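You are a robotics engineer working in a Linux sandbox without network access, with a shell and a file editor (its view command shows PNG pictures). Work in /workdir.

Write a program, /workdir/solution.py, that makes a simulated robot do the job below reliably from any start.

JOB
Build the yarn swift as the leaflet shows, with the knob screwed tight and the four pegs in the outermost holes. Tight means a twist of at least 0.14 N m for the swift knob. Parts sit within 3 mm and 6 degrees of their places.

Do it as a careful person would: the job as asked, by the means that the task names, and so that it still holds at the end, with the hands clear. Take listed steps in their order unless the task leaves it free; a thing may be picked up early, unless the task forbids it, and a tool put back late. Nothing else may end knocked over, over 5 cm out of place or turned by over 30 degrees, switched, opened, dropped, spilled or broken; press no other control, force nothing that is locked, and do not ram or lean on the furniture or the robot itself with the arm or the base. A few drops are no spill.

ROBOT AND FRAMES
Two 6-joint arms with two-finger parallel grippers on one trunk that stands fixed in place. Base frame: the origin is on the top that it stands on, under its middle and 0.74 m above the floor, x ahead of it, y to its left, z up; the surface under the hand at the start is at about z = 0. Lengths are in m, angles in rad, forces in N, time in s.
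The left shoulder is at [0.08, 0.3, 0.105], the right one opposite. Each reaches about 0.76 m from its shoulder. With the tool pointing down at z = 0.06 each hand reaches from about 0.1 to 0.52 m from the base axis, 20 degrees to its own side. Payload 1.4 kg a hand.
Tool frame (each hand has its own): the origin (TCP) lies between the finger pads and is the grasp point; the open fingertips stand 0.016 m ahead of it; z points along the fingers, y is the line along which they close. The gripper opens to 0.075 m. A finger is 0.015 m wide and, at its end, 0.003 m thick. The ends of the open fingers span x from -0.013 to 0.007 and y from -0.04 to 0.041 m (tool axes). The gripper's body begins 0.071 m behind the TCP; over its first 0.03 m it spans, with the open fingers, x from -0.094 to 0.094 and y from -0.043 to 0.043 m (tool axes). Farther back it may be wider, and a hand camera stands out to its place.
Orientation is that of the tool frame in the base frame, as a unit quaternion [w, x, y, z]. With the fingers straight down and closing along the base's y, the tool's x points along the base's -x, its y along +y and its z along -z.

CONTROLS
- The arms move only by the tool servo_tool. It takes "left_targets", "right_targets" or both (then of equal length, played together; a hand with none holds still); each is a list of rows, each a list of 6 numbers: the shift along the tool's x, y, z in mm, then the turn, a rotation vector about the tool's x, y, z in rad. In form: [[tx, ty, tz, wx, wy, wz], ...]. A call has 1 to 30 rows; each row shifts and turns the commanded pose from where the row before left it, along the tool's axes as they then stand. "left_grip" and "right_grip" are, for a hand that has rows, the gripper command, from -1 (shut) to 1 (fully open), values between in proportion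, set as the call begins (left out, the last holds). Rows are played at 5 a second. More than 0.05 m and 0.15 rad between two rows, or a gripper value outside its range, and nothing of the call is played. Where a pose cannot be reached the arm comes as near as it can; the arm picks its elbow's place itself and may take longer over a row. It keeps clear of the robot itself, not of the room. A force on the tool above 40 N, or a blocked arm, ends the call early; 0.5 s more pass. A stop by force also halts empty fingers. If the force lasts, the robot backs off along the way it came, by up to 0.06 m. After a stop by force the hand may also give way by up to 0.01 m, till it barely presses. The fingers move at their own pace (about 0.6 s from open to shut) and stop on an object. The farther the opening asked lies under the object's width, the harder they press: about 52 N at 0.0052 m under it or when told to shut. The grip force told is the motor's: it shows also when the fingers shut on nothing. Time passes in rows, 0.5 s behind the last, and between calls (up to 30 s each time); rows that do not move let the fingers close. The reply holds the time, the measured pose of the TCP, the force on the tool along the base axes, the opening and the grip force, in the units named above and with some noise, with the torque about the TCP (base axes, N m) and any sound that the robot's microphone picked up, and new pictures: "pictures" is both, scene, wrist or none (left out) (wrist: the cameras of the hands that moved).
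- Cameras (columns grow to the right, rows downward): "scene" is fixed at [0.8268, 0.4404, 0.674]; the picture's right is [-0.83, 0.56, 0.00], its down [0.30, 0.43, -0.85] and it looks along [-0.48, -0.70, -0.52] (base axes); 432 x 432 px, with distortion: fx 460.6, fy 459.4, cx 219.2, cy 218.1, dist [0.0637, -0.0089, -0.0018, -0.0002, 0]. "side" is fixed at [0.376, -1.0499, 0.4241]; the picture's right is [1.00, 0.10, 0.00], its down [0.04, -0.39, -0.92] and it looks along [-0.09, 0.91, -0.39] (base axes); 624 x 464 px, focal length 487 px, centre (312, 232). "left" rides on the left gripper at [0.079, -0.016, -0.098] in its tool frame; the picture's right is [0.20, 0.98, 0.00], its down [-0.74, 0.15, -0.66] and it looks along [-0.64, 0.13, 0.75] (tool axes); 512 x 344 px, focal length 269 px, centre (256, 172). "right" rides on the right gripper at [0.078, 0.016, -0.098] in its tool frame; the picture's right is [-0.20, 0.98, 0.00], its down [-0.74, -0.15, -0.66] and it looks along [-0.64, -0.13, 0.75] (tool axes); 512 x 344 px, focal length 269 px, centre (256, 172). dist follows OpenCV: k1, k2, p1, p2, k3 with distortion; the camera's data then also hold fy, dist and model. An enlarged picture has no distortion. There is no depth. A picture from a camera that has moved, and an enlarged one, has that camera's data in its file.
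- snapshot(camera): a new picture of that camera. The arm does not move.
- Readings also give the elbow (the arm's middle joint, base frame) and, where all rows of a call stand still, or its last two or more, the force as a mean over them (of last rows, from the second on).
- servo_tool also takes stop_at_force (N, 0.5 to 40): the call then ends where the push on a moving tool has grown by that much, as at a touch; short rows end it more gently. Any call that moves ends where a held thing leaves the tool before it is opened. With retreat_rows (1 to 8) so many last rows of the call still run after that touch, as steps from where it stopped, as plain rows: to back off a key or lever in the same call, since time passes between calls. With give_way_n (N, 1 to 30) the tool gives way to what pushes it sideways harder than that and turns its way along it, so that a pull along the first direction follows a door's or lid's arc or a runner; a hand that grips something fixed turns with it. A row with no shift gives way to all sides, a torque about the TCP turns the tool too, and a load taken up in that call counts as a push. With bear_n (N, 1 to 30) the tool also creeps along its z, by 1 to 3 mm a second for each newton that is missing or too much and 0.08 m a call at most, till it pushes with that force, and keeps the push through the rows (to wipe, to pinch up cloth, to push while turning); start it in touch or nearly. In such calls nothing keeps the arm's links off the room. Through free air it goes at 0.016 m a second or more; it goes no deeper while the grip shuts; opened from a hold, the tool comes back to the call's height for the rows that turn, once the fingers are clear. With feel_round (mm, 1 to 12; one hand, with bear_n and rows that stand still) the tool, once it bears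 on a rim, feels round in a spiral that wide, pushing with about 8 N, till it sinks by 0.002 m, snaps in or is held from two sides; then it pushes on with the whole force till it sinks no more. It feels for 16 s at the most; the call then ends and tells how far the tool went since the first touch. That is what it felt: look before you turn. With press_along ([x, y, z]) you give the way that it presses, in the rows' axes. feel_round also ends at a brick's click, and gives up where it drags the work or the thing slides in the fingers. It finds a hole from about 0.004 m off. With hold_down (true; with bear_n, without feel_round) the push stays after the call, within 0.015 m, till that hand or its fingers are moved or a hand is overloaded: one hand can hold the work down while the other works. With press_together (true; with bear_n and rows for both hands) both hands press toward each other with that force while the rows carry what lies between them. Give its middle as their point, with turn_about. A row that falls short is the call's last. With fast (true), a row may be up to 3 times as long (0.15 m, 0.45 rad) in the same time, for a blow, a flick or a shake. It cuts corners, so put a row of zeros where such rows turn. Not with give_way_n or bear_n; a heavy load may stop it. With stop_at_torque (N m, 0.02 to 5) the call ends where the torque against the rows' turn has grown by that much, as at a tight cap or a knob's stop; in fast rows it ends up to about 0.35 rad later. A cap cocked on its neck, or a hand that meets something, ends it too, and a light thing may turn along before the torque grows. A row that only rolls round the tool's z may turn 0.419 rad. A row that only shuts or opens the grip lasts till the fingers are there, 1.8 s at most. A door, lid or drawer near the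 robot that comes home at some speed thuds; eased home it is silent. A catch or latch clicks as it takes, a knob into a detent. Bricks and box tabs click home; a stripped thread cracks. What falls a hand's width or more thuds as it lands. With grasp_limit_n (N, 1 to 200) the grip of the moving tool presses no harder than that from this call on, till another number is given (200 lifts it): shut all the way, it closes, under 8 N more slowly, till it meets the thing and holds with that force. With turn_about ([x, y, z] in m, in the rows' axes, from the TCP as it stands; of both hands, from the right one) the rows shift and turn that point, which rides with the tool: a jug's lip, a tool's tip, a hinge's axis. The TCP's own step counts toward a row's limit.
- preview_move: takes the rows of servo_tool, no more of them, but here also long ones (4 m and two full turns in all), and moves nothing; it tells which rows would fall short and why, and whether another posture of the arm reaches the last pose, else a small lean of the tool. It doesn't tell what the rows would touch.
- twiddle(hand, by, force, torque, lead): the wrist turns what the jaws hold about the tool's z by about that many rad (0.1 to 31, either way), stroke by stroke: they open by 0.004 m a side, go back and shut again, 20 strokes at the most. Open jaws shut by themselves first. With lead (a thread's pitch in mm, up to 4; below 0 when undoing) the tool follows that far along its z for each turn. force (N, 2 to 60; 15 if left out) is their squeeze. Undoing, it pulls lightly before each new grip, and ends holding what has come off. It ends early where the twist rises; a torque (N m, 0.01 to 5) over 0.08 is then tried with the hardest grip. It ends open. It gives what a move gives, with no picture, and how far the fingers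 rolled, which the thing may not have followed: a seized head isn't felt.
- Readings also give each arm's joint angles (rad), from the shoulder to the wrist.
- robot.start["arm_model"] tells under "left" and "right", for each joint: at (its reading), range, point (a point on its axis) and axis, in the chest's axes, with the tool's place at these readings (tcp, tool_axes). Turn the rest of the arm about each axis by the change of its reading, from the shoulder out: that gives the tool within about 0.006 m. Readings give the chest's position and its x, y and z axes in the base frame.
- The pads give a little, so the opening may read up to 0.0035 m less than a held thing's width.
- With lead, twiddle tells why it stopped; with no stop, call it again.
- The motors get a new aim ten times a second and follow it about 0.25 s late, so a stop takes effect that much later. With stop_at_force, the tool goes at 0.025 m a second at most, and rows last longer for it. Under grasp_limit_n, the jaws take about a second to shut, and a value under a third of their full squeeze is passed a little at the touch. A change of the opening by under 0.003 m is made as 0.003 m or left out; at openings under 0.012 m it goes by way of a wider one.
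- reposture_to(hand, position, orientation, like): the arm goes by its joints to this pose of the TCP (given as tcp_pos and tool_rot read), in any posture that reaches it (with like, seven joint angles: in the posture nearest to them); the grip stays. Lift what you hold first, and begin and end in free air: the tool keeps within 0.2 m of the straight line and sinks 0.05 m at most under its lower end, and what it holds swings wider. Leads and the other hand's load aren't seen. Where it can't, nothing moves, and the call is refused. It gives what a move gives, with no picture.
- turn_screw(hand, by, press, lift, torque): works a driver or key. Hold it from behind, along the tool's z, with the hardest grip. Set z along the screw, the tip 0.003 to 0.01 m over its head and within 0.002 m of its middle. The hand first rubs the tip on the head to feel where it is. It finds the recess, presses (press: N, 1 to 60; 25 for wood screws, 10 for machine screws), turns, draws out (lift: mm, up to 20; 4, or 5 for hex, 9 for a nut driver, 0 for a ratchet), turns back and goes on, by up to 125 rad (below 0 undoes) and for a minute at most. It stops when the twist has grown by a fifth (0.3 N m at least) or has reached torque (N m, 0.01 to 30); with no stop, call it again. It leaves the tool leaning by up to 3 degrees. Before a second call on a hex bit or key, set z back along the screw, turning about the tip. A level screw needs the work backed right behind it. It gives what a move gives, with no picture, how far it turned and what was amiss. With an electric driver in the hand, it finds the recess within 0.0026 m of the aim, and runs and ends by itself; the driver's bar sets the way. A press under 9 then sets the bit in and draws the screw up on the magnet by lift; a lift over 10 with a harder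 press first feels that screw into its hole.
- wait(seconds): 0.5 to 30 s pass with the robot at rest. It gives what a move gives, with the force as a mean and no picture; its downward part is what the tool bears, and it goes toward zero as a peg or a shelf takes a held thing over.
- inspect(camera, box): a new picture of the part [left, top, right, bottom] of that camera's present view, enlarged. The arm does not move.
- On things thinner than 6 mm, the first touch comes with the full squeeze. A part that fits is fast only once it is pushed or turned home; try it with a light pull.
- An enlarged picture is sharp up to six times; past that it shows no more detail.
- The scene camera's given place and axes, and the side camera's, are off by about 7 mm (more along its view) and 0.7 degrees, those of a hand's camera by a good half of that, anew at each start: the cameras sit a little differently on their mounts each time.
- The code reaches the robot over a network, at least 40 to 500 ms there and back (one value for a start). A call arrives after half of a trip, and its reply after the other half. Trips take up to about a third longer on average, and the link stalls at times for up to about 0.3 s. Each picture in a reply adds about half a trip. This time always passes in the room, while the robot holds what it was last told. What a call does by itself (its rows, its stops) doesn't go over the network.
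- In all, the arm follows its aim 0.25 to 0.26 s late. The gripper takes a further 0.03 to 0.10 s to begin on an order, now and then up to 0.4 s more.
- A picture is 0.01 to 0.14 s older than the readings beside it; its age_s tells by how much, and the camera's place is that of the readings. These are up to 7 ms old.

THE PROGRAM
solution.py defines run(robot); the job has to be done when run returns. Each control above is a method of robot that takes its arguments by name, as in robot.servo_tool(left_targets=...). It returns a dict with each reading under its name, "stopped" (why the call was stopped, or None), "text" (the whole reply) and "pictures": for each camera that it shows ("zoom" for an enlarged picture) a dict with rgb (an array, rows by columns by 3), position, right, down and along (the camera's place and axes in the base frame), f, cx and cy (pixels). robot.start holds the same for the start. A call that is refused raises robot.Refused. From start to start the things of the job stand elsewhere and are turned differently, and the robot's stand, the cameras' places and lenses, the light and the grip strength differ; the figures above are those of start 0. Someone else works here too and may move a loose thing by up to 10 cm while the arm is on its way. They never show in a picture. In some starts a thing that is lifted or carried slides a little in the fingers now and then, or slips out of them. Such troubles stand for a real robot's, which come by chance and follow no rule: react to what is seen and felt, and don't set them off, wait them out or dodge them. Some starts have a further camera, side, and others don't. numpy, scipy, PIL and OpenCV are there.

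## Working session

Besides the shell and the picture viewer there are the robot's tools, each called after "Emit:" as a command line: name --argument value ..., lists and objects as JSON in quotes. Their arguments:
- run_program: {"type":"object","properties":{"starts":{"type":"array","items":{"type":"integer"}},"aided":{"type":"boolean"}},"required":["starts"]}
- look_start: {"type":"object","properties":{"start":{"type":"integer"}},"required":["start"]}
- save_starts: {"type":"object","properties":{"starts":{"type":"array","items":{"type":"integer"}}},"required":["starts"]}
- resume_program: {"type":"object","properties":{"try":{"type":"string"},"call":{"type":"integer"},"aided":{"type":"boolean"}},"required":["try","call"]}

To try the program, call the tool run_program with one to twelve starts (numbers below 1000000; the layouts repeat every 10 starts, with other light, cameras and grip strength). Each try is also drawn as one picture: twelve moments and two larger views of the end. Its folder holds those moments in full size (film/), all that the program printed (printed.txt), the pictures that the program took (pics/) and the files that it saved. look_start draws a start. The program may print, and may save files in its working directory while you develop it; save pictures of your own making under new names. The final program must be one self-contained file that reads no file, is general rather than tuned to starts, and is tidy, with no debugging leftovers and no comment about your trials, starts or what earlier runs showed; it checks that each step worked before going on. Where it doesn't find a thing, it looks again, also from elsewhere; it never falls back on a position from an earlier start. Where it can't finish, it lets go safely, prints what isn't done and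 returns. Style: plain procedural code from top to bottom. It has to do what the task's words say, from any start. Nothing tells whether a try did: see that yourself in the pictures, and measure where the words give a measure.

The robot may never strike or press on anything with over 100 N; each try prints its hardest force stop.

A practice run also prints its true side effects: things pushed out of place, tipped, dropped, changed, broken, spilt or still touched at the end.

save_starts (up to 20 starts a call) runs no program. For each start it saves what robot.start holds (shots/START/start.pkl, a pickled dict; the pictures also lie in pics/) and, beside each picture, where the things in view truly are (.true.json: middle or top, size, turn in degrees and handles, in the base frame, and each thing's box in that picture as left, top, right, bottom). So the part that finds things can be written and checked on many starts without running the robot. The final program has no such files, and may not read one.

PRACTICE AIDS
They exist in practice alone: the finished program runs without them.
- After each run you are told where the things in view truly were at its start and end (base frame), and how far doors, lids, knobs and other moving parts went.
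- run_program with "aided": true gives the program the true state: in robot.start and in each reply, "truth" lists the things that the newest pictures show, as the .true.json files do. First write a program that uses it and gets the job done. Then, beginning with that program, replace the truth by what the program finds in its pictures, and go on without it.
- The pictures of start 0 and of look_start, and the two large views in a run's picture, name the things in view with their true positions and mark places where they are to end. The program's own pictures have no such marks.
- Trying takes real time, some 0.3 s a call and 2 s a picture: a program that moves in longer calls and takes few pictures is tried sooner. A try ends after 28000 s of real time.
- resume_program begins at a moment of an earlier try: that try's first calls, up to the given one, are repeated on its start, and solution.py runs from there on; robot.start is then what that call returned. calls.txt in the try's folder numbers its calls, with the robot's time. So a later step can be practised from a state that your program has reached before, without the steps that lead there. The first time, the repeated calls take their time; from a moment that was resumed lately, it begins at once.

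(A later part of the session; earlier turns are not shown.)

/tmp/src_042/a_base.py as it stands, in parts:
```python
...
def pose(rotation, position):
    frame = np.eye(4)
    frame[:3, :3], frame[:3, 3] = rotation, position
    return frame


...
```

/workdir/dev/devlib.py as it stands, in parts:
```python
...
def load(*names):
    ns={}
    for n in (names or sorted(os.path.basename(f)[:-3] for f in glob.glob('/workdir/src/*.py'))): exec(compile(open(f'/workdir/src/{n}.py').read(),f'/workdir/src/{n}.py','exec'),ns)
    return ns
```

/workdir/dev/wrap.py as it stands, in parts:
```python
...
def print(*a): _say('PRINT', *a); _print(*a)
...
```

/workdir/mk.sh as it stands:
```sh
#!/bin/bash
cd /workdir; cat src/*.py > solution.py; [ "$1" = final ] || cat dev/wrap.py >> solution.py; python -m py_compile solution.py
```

```bash
cd /workdir && grep -v "^      weigh" runs/045_start17/log.txt | cut -c1-150 | head -14; for s in 12 15 16; do echo == $s; grep -v "^      weigh" runs/043_start$s/log.txt | cut -c1-170 | awk '/DROP knob/{f=1} f' | head -30; done
```

```text
SURVEY c 26 bias [  1. -17.  25.  12.  -2. -57.]
SURVEYED 24s [('board', None), ('foot', None), ('cross foot', 'foot'), ('spacer', 'foot'), ('rack', None), ('upper arm', None), ('knob', None), ('lowe
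#0 c31 reach_round<take<fetch [None] w42.0 F[-4. -1. -1.] g[  0.48  -2.46 -35.77  -0.11   0.15   0.35]  {'cross foot': (24, 0.08), 'spacer': (40, 0.56
#1 c33 reach_round<take<fetch [None] w42.0 F[-1. -1.  2.] g[  0.71   2.01 -18.88  -0.37   0.25   0.03]  {'cross foot': (26, 0.07), 'spacer': (47, 0.52
#2 c36 take<fetch<build [None] w32.8 F[-1.  2.  4.] g[-0.49  0.09 -0.42 -0.07  0.04 -0.04]  {'lower arm': (164, 0.56)}
#3 c38 take<fetch<build [lower arm] w32.8 F[-0.  1. -4.] g[-0.52  0.06 -0.39 -0.08  0.12 -0.01]  {'cross foot': (27, 0.07), 'spacer': (33, 0.52)}
#4 c40 carry_to<set_down<fetch [lower arm] w32.8 F[ 0.  0. -0.] [-1.97 -9.3  10.18 -0.31  0.36  0.16]  {'lower arm': (164, 0.6)}
#5 c43 set_down<fetch<build [lower arm] w32.8 F[2. 2. 4.]   {'lower arm': (164, 0.56)}
#6 c46 let_go<set_down<fetch [None] w46.7 F[ 0.  0. -2.]   {'cross foot': (25, 0.08), 'spacer': (27, 0.41)}
SURVEY c 72 bias [ -0. -18.  25.  12.  -3. -56.]
SURVEYED 12s [('board', None), ('foot', None), ('cross foot', 'foot'), ('spacer', 'foot'), ('rack', None), ('upper arm', None), ('knob', None), ('lowe
#7 c77 reach_round<take<pick [None] w49.6 F[-5. -2. -1.] g[  0.79  -1.45 -34.33   0.02   0.43   0.26]  {'cross foot': (24, 0.07), 'spacer': (38, 0.5)}
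#8 c79 reach_round<take<pick [None] w49.6 F[ 0. -1.  1.] g[  0.47   0.93 -19.4   -0.12   0.09   0.12]  {'foot': (250, 0.54), 'spacer': (35, 0.45)}
#9 c82 take<pick<thread_on [None] w29.6 F[-0. -1.  3.] g[-0.01  0.14 -0.35 -0.07 -0.   -0.04]  
== 12
DROP knob 0.7 [ 0.24 -0.27  0.08] [([0.153, -0.169, 0.02], 176.0, 180, [0.008, 0.031]), ([0.168, -0.43, -0.244], -90.0, 0, [-0.252, -0.236])]
PRINT dropped knob
SURVEY c 548 bias [ 0. -3. -3. 18.  5. 38.]
SURVEYED 13s [('board', None), ('foot', None), ('cross foot', 'foot'), ('spacer', 'foot'), ('lower arm', 'foot'), ('upper arm', 'lower arm'), ('rack', None), ('knob', Non
#114 c553 reach_round<take<pick [None] w52.1 F[ 1. -0.  2.] g[  0.53   0.5  -33.11   0.69   0.24  -0.24]  {'foot': (570, 0.56), 'lower arm': (362, 0.31), 'upper arm': (18
#115 c559 reach_round<take<pick [None] w52.1 F[-1. -1. 10.] g[  7.34  -0.08 -20.36  -0.64   1.03  -0.38]  {'foot': (395, 0.18), 'lower arm': (239, 0.05)}
#116 c566 take<pick<start_knob [None] w25.7 F[-2. -2. 24.] g[15.57 -2.2  -2.8   0.98  3.03  0.51]  {'foot': (310, 0.18), 'cross foot': (34, 0.05), 'lower arm': (199, 0.06
#117 c568 take<pick<start_knob [knob] w19.2 F[ 0. -0. -3.] g[16.88 -2.06 -1.56  1.01  2.87  0.51]  {'foot': (528, 0.08), 'lower arm': (410, 0.03), 'upper arm': (14, 0.14)
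PRINT the knob is not in the fingers
SURVEY c 595 bias [-0.  0. -7. 23.  4. 34.]
SURVEYED 14s [('board', None), ('foot', None), ('cross foot', 'foot'), ('spacer', 'foot'), ('lower arm', 'foot'), ('upper arm', 'lower arm'), ('rack', None), ('knob', Non
#118 c600 reach_round<take<pick [None] w52.1 F[ 1. -1.  3.] g[  1.5    0.25 -31.07   1.06  -0.06  -0.03]  
#119 c602 reach_round<take<pick [None] w52.1 F[-1. -0.  2.] g[  1.18   0.25 -18.08  -0.05   0.19  -0.2 ]  
#120 c605 take<pick<start_knob [None] w30.7 F[-1.  0.  5.] g[ 0.   -0.08  0.56 -0.07 -0.03 -0.  ]  {'knob': (95, 0.59)}
#121 c607 take<pick<start_knob [knob] w30.7 F[-1. -1. -3.] g[-0.1  -0.17  0.55 -0.09  0.34 -0.  ]  
#122 c609 carry_to<start_knob<build [knob] w30.7 F[2. 3. 2.] [-0.73  2.87 23.66 -0.63  0.46  0.1 ]  {'cross foot': (20, 0.55)}
#123 c611 start_knob<build [knob] w30.7 F[0. 1. 2.]  try0 {'cross foot': (21, 0.52)}
#124 c613 aim_at<dip_into<start_knob [knob] w30.7 F[-0.  0.  1.] [ 0.47 -0.71 12.45 -0.07 -0.07 -0.57]  {'cross foot': (21, 0.53), 'knob': (95, 0.59)}
#125 c615 aim_at<dip_into<start_knob [knob] w30.7 F[2. 1. 2.] [-0.4  -0.66 13.31 -0.48  0.09 -0.8 ]  {'cross foot': (21, 0.54)}
#126 c617 dip_into<start_knob<build [knob] w30.7 F[-3.  2.  6.] [-1.54  0.08 10.31  0.8   0.35 -1.18]  {'cross foot': (21, 0.53)}
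#127 c619 dip_into<start_knob<build [knob] w30.7 F[-3.  1.  8.] [-2.63 -0.1  10.34  1.38  0.65 -1.26]  {'cross foot': (21, 0.56)}
#128 c621 start_knob<build [knob] w30.7 F[ 3. -1.  4.]  try0 
Traceback (most recent call last):
  File "solution.py", line 1833, in run
    try: _real_run(r)
         ~~~~~~~~~^^^
  File "solution.py", line 1739, in run
    build(job)
    ~~~~~^^^^^
  File "solution.py", line 1689, in build
== 15
DROP knob 0.67 [ 0.24 -0.26  0.08] [([0.197, -0.208, 0.024], 71.0, 92, [0.001, 0.047])]
PRINT dropped knob
SURVEY c 664 bias [-0. -5. -7. -5. 17. -6.]
SURVEYED 26s [('board', None), ('foot', None), ('cross foot', 'foot'), ('spacer', 'foot'), ('lower arm', 'foot'), ('upper arm', 'lower arm'), ('rack', None), ('knob', Non
PRINT the knob cannot be reached
SURVEY c 690 bias [ -0. -11.  -4.  -1.  18.  -6.]
SURVEYED 29s [('board', None), ('foot', None), ('cross foot', 'foot'), ('spacer', 'foot'), ('lower arm', 'foot'), ('upper arm', 'lower arm'), ('rack', None), ('knob', Non
#150 c696 reach_round<take<fetch [None] w44.0 F[ 1. -0.  2.] g[ -0.02  -5.3  -29.98  -1.91  -0.78  -1.2 ]  {'knob': (221, 0.54)}
#151 c698 reach_round<take<fetch [None] w44.0 F[ 3.  2. -0.] g[  0.73  -0.27 -17.49  -1.23   0.9   -0.81]  {'knob': (240, 0.59)}
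#152 c705 take<fetch<build [None] w22.2 F[1. 1. 2.] g[ 3.39  8.43  0.21 -3.47 -2.61 -0.39]  
#153 c707 take<fetch<build [knob] w22.2 F[ 0.  1. -2.] g[11.71  8.68  0.1  -3.39 -2.83 -0.35]  {'knob': (126, 0.33)}
PRINT the knob is not in the fingers
SURVEY c 734 bias [ 0. -2. -9. -4. 16. -6.]
SURVEYED 13s [('board', None), ('foot', None), ('cross foot', 'foot'), ('spacer', 'foot'), ('lower arm', 'foot'), ('upper arm', 'lower arm'), ('rack', None), ('knob', Non
#154 c740 reach_round<take<fetch [None] w44.0 F[-2. -2. -2.] g[ -6.49  -6.76 -31.73  -0.64  -1.43  -1.13]  
#155 c742 reach_round<take<fetch [None] w44.0 F[4. 1. 1.] g[ -4.82   0.82 -17.44  -0.89  -0.42  -0.29]  
#156 c749 take<fetch<build [None] w31.5 F[2. 3. 2.] g[-0.33 -0.66 -1.02  1.16  2.02  0.63]  {'lower arm': (52, 0.49)}
#157 c751 take<fetch<build [knob] w31.5 F[-0.  1. -2.] g[-0.81 -0.92 -0.52  1.08  2.19  0.59]  {'knob': (241, 0.39)}
#158 c754 carry_to<set_down<fetch [knob] w31.5 F[-0.  0.  2.] [ 4.78 -0.2   9.84 -0.79 -0.79 -0.03]  
#159 c757 set_down<fetch<build [knob] w31.5 F[-4. -1.  6.]   
#160 c760 let_go<set_down<fetch [None] w45.4 F[-1.  1. -2.]   {'knob': (324, 0.59)}
SURVEY c 786 bias [-0. -8. -4. -6. 17. -9.]
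SURVEYED 14s [('board', None), ('foot', None), ('cross foot', 'foot'), ('spacer', 'foot'), ('lower arm', 'foot'), ('upper arm', 'lower arm'), ('rack', None), ('knob', Non
#161 c792 reach_round<take<fetch [None] w44.0 F[ 0. -1.  1.] g[ -7.11  -4.79 -29.22  -0.48  -1.1   -0.37]  
#162 c794 reach_round<take<fetch [None] w44.0 F[4. 2. 2.] g[ -4.43   0.64 -17.98   0.17  -0.64  -0.25]  
#163 c798 take<fetch<build [None] w30.2 F[ 0. -1.  1.] g[ 0.66 -0.01  2.15 -1.03 -0.2  -0.07]  
#164 c800 take<fetch<build [knob] w30.2 F[-0.  0. -2.] g[ 0.57 -0.15  2.38 -1.08 -0.24 -0.12]  
#165 c802 carry_to<set_down<fetch [knob] w30.2 F[0. 0. 2.] [ 2.84  1.18 10.62 -0.06 -0.65 -0.34]  
#166 c805 set_down<fetch<build [knob] w30.2 F[-1.  1.  3.]   
#167 c808 let_go<set_down<fetch [None] w44.2 F[ 0.  1. -2.]   
== 16
DROP knob 0.73 [ 0.24 -0.27  0.09] [([0.231, -0.269, 0.071], -40.0, 11, [0.056, 0.087])]
PRINT dropped knob
SURVEY c 666 bias [ -1.  -5.  -8. -28.  17. -27.]
SURVEYED 29s [('board', None), ('foot', None), ('cross foot', 'foot'), ('spacer', 'foot'), ('lower arm', 'foot'), ('upper arm', 'lower arm'), ('rack', None), ('peg 1', 'r
PRINT the knob is not to be seen
SURVEY c 692 bias [  0. -12.  -3. -28.  18. -24.]
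SURVEYED 31s [('board', None), ('foot', None), ('cross foot', 'foot'), ('spacer', 'foot'), ('lower arm', 'foot'), ('upper arm', 'lower arm'), ('rack', None), ('knob', Non
#114 c697 reach_round<take<fetch [None] w44.1 F[ 1. -2.  2.] g[ -0.53   2.26 -34.14  -0.09   1.58   0.5 ]  {'cross foot': (17, 0.41)}
#115 c699 reach_round<take<fetch [None] w44.1 F[2. 4. 1.] g[  0.24   0.68 -19.85  -0.41   1.15  -0.18]  {'cross foot': (18, 0.29), 'knob': (211, 0.6)}
#116 c702 take<fetch<build [None] w30.6 F[2. 2. 1.] g[ 0.33 -0.79 -2.88 -4.44  7.92 -1.8 ]  {'knob': (108, 0.47)}
#117 c704 take<fetch<build [knob] w30.6 F[ 0.  1. -2.] g[ 0.43 -0.74 -3.19 -4.44  8.58 -1.79]  {'knob': (161, 0.52)}
#118 c706 carry_to<set_down<fetch [knob] w30.6 F[ 0. -0.  2.] [-0.58  2.03 13.05 -0.39 -0.81  0.37]  
   TEXT servo_tool ['the right forearm leant on something, up to 5 N']
   TEXT servo_tool ['the right forearm leant on something, up to 5 N']
#119 c709 set_down<fetch<build [knob] w30.6 F[1. 1. 4.]   
   TEXT servo_tool ['the right forearm leant on something, up to 6 N']
   TEXT servo_tool ['the right forearm leant on something, up to 5 N']
#120 c712 let_go<set_down<fetch [None] w44.4 F[ 0.  0. -3.]   
SURVEY c 738 bias [  0.  -8.  -6. -28.  17. -26.]
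SURVEYED 12s [('board', None), ('foot', None), ('cross foot', 'foot'), ('spacer', 'foot'), ('lower arm', 'foot'), ('upper arm', 'lower arm'), ('rack', None), ('knob', Non
#121 c743 reach_round<take<pick [None] w51.9 F[0. 0. 1.] g[  1.46   1.46 -33.44   0.64  -0.09  -0.19]  
#122 c745 reach_round<take<pick [None] w51.9 F[-0. -0.  2.] g[  0.39   0.19 -19.19   0.11   0.05   0.16]  
#123 c748 take<pick<start_knob [None] w30.3 F[-0.  2.  4.] g[0.88 0.08 0.35 0.05 0.03 0.17]  
#124 c750 take<pick<start_knob [knob] w30.3 F[-1.  1. -2.] g[ 2.26  0.36 -0.58  0.13 -0.88  0.18]  {'rack': (115, 0.54)}
#125 c752 carry_to<start_knob<build [knob] w30.3 F[1. 2. 2.] [-1.04  0.82 24.1  -0.69 -0.39 -0.44]  {'cross foot': (13, 0.32)}
#126 c754 start_knob<build [knob] w30.3 F[ 0. -2.  2.]  try0 {'board': (11, 0.54), 'cross foot': (13, 0.12)}
#127 c756 aim_at<dip_into<start_knob [knob] w30.3 F[0. 0. 2.] [ 0.2  -0.2  12.83  0.13 -0.32  0.72]  {'cross foot': (13, 0.49)}
#128 c758 dip_into<start_knob<build [knob] w30.3 F[-1.  0.  3.] [ 0.96 -0.5   8.54  1.4   0.02  0.85]  {'cross foot': (14, 0.44)}
#129 c761 start_knob<build [knob] w30.3 F[3. 2. 1.]  try0 {'cross foot': (14, 0.07), 'knob': (75, 0.49)}
Traceback (most recent call last):
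```

```bash
cd /workdir && python - <<'EOF'
import pickle, numpy as np
st,LOG,calls=pickle.load(open('runs/043_start16/log.pkl','rb'))
for i in (118,119,120):
    L=LOG[i]; print(i, L['scene']['hand'].pose.round(2)[:3], L['joints'].round(2), L['extra']['column'])
print(calls[707][2]['text'][:1200])
EOF
grep -l "leant" runs/*/log.txt; ls runs/043_start16/film
```

```text
118 [[-0.42 -0.86 -0.3   0.23]
 [-0.78  0.51 -0.37 -0.21]
 [ 0.47  0.08 -0.88  0.05]] [ 0.67  0.37  1.91  1.39  1.65 -0.33] [ 0.06507726 -0.30373259  0.        ]
119 [[-0.43 -0.85 -0.29  0.24]
 [-0.78  0.51 -0.35 -0.2 ]
 [ 0.44  0.07 -0.89  0.03]] [ 0.66  0.4   1.9   1.35  1.65 -0.34] [ 0.06507726 -0.30373259  0.        ]
120 [[-0.43 -0.86 -0.29  0.24]
 [-0.78  0.51 -0.35 -0.2 ]
 [ 0.45  0.07 -0.89  0.06]] [ 0.66  0.38  1.84  1.43  1.65 -0.34] [ 0.06507726 -0.30373259  0.        ]
clock: 1918.7
left_tcp_pos: [0.398, 0.2947, 0.1152]
left_tool_rot: [-0.004, -0.004, 1.0, -0.005]
left_ft_force: [0.1, -0.2, 0.4]
left_torque: [-0.01, -0.07, -0.01]
left_width: 0.075
left_grip_force: 0.0
left_joint angles: [0.009, 0.44, 0.0, 1.326, 1.386, 1.56, 0.016]
left_elbow: [0.1921, 0.2989, 0.3441]
right_tcp_pos: [0.2297, -0.2037, 0.04]
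right_tool_rot: [-0.243, -0.471, 0.844, -0.079]
right_ft_force: [-0.3, 1.5, 4.0]
right_torque: [0.05, -0.02, -0.07]
right_width: 0.0306
right_grip_force: 52.0
right_joint angles: [0.66, 0.405, 0.0, 1.902, 1.346, 1.651, -0.337]
right_elbow: [0.1582, -0.224, 0.348]
right joints allow a turn about the tool's z of: [2.443, -1.745]
the right forearm leant on something, up to 5 N
chest position: [-0.0, 0.0002, 0.1049]
chest axes: [[1.0, 0.0, 0.0001], [0.0, 1.0, 0.0], [-0.0001, 0.0, 1.0]]
runs/008_start1/log.txt
runs/009_start0/log.txt
runs/043_start16/log.txt
00_0s.png
01_47s.png
02_118s.png
03_185s.png
04_305s.png
05_483s.png
06_779s.png
07_938s.png
08_1145s.png
09_1433s.png
10_1679s.png
11_2062s.png
```

View /workdir/start0/pics/000_scene.png

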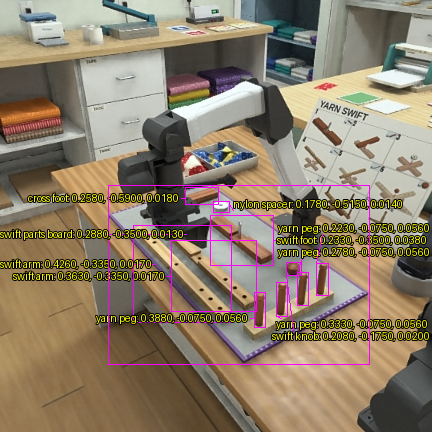

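```bash
cd /workdir && ls pics start0/pics | head -30; ./mk.sh; python -m pyflakes solution.py 2>&1 | head; awk 'length>130{print FILENAME": "FNR": "length}' src/*.py
```

```text
pics:
a.png
b.png
c.png
m.png
m_right.png
m_scene.png
m_side.png

start0/pics:
000_left.json
000_left.png
000_right.json
000_right.png
000_scene.json
000_scene.png
000_side.json
000_side.png
python3.13: No module named pyflakes
src/c_edges.py: 67: 131
src/d_scene.py: 82: 134
src/d_scene.py: 134: 154
src/d_scene.py: 135: 138
src/d_scene.py: 144: 131
src/e_arm.py: 111: 133
src/f_find.py: 193: 134
src/f_find.py: 211: 135
src/f_find.py: 221: 131
src/f_find.py: 227: 145
src/g_plan.py: 9: 135
src/z_run.py: 105: 133
src/z_run.py: 110: 134
src/z_run.py: 273: 134
```

```bash
cd /workdir && ./mk.sh final && python - <<'EOF'
import ast, collections
src=open('solution.py').read(); tree=ast.parse(src)
loads=collections.Counter(n.id for n in ast.walk(tree) if isinstance(n,ast.Name) and isinstance(n.ctx,ast.Load))
for n in tree.body:
    names=[n.name] if isinstance(n,(ast.FunctionDef,ast.ClassDef)) else [t.id for t in ast.walk(n) if isinstance(t,ast.Name) and isinstance(t.ctx,ast.Store)] if isinstance(n,ast.Assign) else [a.asname or a.name for a in n.names] if isinstance(n,(ast.Import,ast.ImportFrom)) else []
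    for x in names:
        if not loads[x]: print('unused global',x)
for f in ast.walk(tree):
    if isinstance(f,ast.FunctionDef):
        l={n.id for n in ast.walk(f) if isinstance(n,ast.Name) and isinstance(n.ctx,ast.Load)}
        for n in ast.walk(f):
            if isinstance(n,ast.Name) and isinstance(n.ctx,ast.Store) and n.id not in l and n.id!='_': print('unused local',f.name,n.id)
        for a in f.args.args:
            if a.arg not in l: print('unused arg',f.name,a.arg)
EOF
awk 'length>124{print FILENAME":"FNR": "$0}' src/*.py
```

```text
unused global run
src/b_shapes.py:85:     'peg': shape(lathe([(2.7, 0), (4.2, 1.5), (4.2, 16), (7.85, 16), (7.85, 73), (6.5, 78.5), (8.7, 83.6), (6.3, 90.7)], RED)
src/c_edges.py:10:     return np.concatenate([(pixels + 0.5 - [picture['cx'], picture['cy']]) / picture['f'], np.ones(pixels.shape[:-1] + (1,))], -1)
src/c_edges.py:65:     depth, owner, stuff, normal = [value.reshape(2, count, *value.shape[1:]) for value in cast(bodies, rays_of(picture, beside))]
src/c_edges.py:67:     adjoining = own & (edges['round'] | (np.maximum(np.sum(normal * edges['left'], 2), np.sum(normal * edges['right'], 2)) > 0.65))
src/d_scene.py:50:     edges = edges_in_view(picture, [(SHAPES[scene[name].kind], frames[name]) for name in names], where(scene, 'camera')[2, :3])
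src/d_scene.py:81:             pull = np.c_[edges['across'], -np.sum(edges['across'] * point[:, :2], 1) / point[:, 2]] * picture['f'] / point[:, 2:]
src/d_scene.py:82:             slopes = np.hstack([np.c_[pull @ frames[name][:3, :3], np.cross(point - frames[name][:3, 3], pull) @ frames[name][:3, :3]]
src/d_scene.py:134:     met = met_under(picture, edges, inverse(camera) @ slides @ camera) * (1 - 10 * np.linalg.norm(slides[:, :3, 3], axis=1) * (scene[name].kind == 'peg'))
src/d_scene.py:135:     return [{**scene, name: thing(scene[name].kind, slide @ scene[name].pose, GRIPPED, 'hand')} for slide in slides[np.argsort(met)[-4:]]]
src/d_scene.py:144:     fitted = fit({**scene, **{name: lying(scene[name].kind, scene[name].pose, ROUGH) for name in pushed}}, picture, (16, 10, 5, 3))
src/e_arm.py:111:         way += list(np.linspace(way[-1], joints, int(max(np.linalg.norm(step[:3]) / 0.04, np.linalg.norm(step[3:]) / 0.14)) + 2)[1:])
src/e_arm.py:193:         joints = joints_for(job.arm, flat(*centre[:2], -drop * share, angle * share) @ flat(*-centre[:2], 0) @ start, path[-1])
src/f_find.py:141:         outside = np.maximum(along, across) if len(yaws) > 1 else np.hypot(along + length / 2, across + width / 2) - width / 2
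src/f_find.py:193:             if share > best and (name not in TWINS or found.gain > weigh(others, views, name, lying(TWINS[name], frame, ROUGH)).gain):
src/f_find.py:211:     return {**scene, 'foot': lying('foot', turned), 'lower arm': thing(arm.kind, inverse(turned) @ foot @ arm.pose, arm.doubt, 'foot')}
src/f_find.py:221:             yaw = yaw_of(foot) + wrap(yaw_of(frame) - yaw_of(foot @ top), np.pi if arm and 'upper arm' not in swift else np.pi / 2)
src/f_find.py:227:         angle = max(np.arange(-45, 45, 1.5) * DEG, key=lambda angle: sum(judge(feet_turned(sight, angle), picture) for sight, picture in sights))
src/g_plan.py:3: BODY = np.array([(x, y, -71) for x in np.linspace(-96, 96, 17) for y in range(-88, 89, 11) if min(abs(x), abs(y)) <= 48]) * MM
src/g_plan.py:9:     fingers = [place(flat(0, side * opening / 2, 0), SHAPES[name]['point'][::2]) for side, name in ((-1, 'finger -'), (1, 'finger +'))]
src/g_plan.py:17:         found = np.minimum(found, np.linalg.norm(np.maximum(np.abs(points - job.column) - [0.036, 0.092, 0.025], 0), axis=1))
src/g_plan.py:84:     for height, radius in sorted(product(heights, (0, 0.26, 0.19, 0.32)), key=lambda option: option[0] + 0.065 * (option[1] > 0)):
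src/g_plan.py:139:         return distances(job, spread(points).reshape(-1, 3), ['foot', 'board', 'plate'] + skip).reshape(len(sites), -1).min(1)
src/h_handle.py:72:     """Tool poses that reach a part in tight places, each with its cost: nearer to a bar's end, or leaning about the tips."""
src/h_handle.py:261:         go_straight(job, hand_over(job, base, aside(seat, 1.2 * MM * (tries > 1), tries), miss[2] - drop), 2 * MM, free=False)
src/z_run.py:22:     """The board's rough pose, or None, and the last readings. If need be, the hands rise and turn to look from elsewhere."""
src/z_run.py:38:              'finger -': thing('finger -', np.eye(4), FIXED, 'hand'), 'finger +': thing('finger +', np.eye(4), FIXED, 'hand'),
src/z_run.py:93:             taken = [name for name in PEGS if name in scene and distance(where(scene, name), where(scene, base) @ seat) < 20 * MM]
src/z_run.py:94:             if names and not taken and find_seated(scene, views, names[0], thing('peg', raised(seat, height), IN_HOLE, base)):
src/z_run.py:105:         find_swift(scene, views, {name: job.scene[name] for name in ('foot', *STACK, 'knob') if name == 'foot' or fitted(job, name)})
src/z_run.py:110:     for name in sorted(('lower arm', 'upper arm', 'foot', 'cross foot', 'rack', 'knob', 'spacer'), key=lambda name: name in job.lost):
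src/z_run.py:115:         if base in scene and (name not in scene or loose and distance(scene[name].pose, where(scene, base) @ seat) < 4 * MM):
src/z_run.py:215:             follow(job, swivel(job, start, where(job.scene, 'knob')[:3, 3], -STROKE, 0.7 * MM), free=False, stop_at_torque=0.15)
src/z_run.py:273:     holes = [(arm, seat) for arm, seat in OUTER_HOLES if not any(peg.on == arm and peg.pose[0, 3] * seat[0, 3] > 0 for peg in filled)]
```

```bash
cd /workdir && cp -r src /tmp/src_045 && awk 'length>120 && length<=124{print FILENAME":"FNR": "$0}' src/*.py; cat dev/sub.py
```

```text
src/b_shapes.py:25:                 edges.append(np.r_[corners[a] + share * along, along / pieces, normals[left], normals[right], count > 8])
src/c_edges.py:37:             depth[index], owner[index], stuff[index], normal[index] = enter[hit], number, body['stuff'], normals[face[hit]]
src/c_edges.py:58:                           pixel=pixel[index], across=across, length=np.linalg.norm(along, axis=1), rim=form['rim'][index],
src/d_scene.py:68:         rides = {name: sum(own[other] for other in scene if name in chain(scene, other)) - (name in chain(scene, 'camera'))
src/d_scene.py:151:     """The best of several fits: from the expected view, from a shifted one, with things pushed and the held part slid."""
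src/e_arm.py:115:         servo(job, [(step_between(a, b) / np.repeat([MM, 1], 3)).tolist() for a, b in zip(frames, frames[1:])], **options)
src/f_find.py:95:         for body in SHAPES[item.kind]['solids'] if item.kind and SHAPES[item.kind]['stuff'] in (*stuffs, FINGER) else []:
src/f_find.py:174:     return SimpleNamespace(share=met / (shown + 20), gain=2 * met - shown, things={other: scene[other] for other in riders})
src/f_find.py:178:     """How a dropped part may lie, with its height over the mat: on the mat or on other parts, a bar also on its side."""
src/f_find.py:181:     return upright + [flat(0, 0, height * MM, yaw) @ on_side for height in (0, 20) for yaw in (0, np.pi) if name in TWINS]
src/f_find.py:226:         sights = [(fit(seen_from(scene, view), view.picture, (10, 5, 3)), view.picture) for view in views[1:3] + views[5:7]]
src/g_plan.py:15:     found = np.maximum(np.linalg.norm((points - job.column)[:, :2], axis=1) - 0.06, points[:, 2] - 0.13).clip(max=40 * MM)
src/g_plan.py:79:     load = place(job.scene[job.held].pose, SHAPES[job.scene[job.held].kind]['point'][::2]) if job.held else np.zeros((0, 3))
src/g_plan.py:123:     side = np.array([(x, y, height) for x in np.linspace(-half_length, half_length, 31) for y in (-half_width, half_width)])
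src/h_handle.py:117:     job.held, job.scene[name] = name, thing(kind, inverse(job.scene['hand'].pose) @ where(job.scene, name), GRIPPED, 'hand')
src/h_handle.py:204:     """Brings the held part to hover over the mouth of a fit, which is so high above the seat and so high on the part."""
src/h_handle.py:211:         miss = weights @ error_to(job, hand_over(job, base, seat, mouth), point) + [0, 0, HOVER * weights[2, 2], 0, 0, 0]
src/z_run.py:42:                           bias=np.zeros(6), usual_bias=np.zeros(6), sag=np.zeros(6), scene=scene, held=None, origin=None,
def sub(f, a, b):
    f = '/workdir/src/' + f + '.py'
    s=open(f).read(); assert s.count(a)==1, (f, a, s.count(a)); open(f,'w').write(s.replace(a,b))
def func(f, name, new):
    import re
    f = '/workdir/src/' + f + '.py'
    s=open(f).read()
    m=re.search(r'^def '+name+r'\(.*?(?=^\S|\Z)', s[:], re.S|re.M)
    start=m.start(); rest=s[start:]; n=re.search(r'\n\n\n(?=\S)|\n*\Z', rest)
    open(f,'w').write(s[:start]+new.strip('\n')+rest[n.start():])
```

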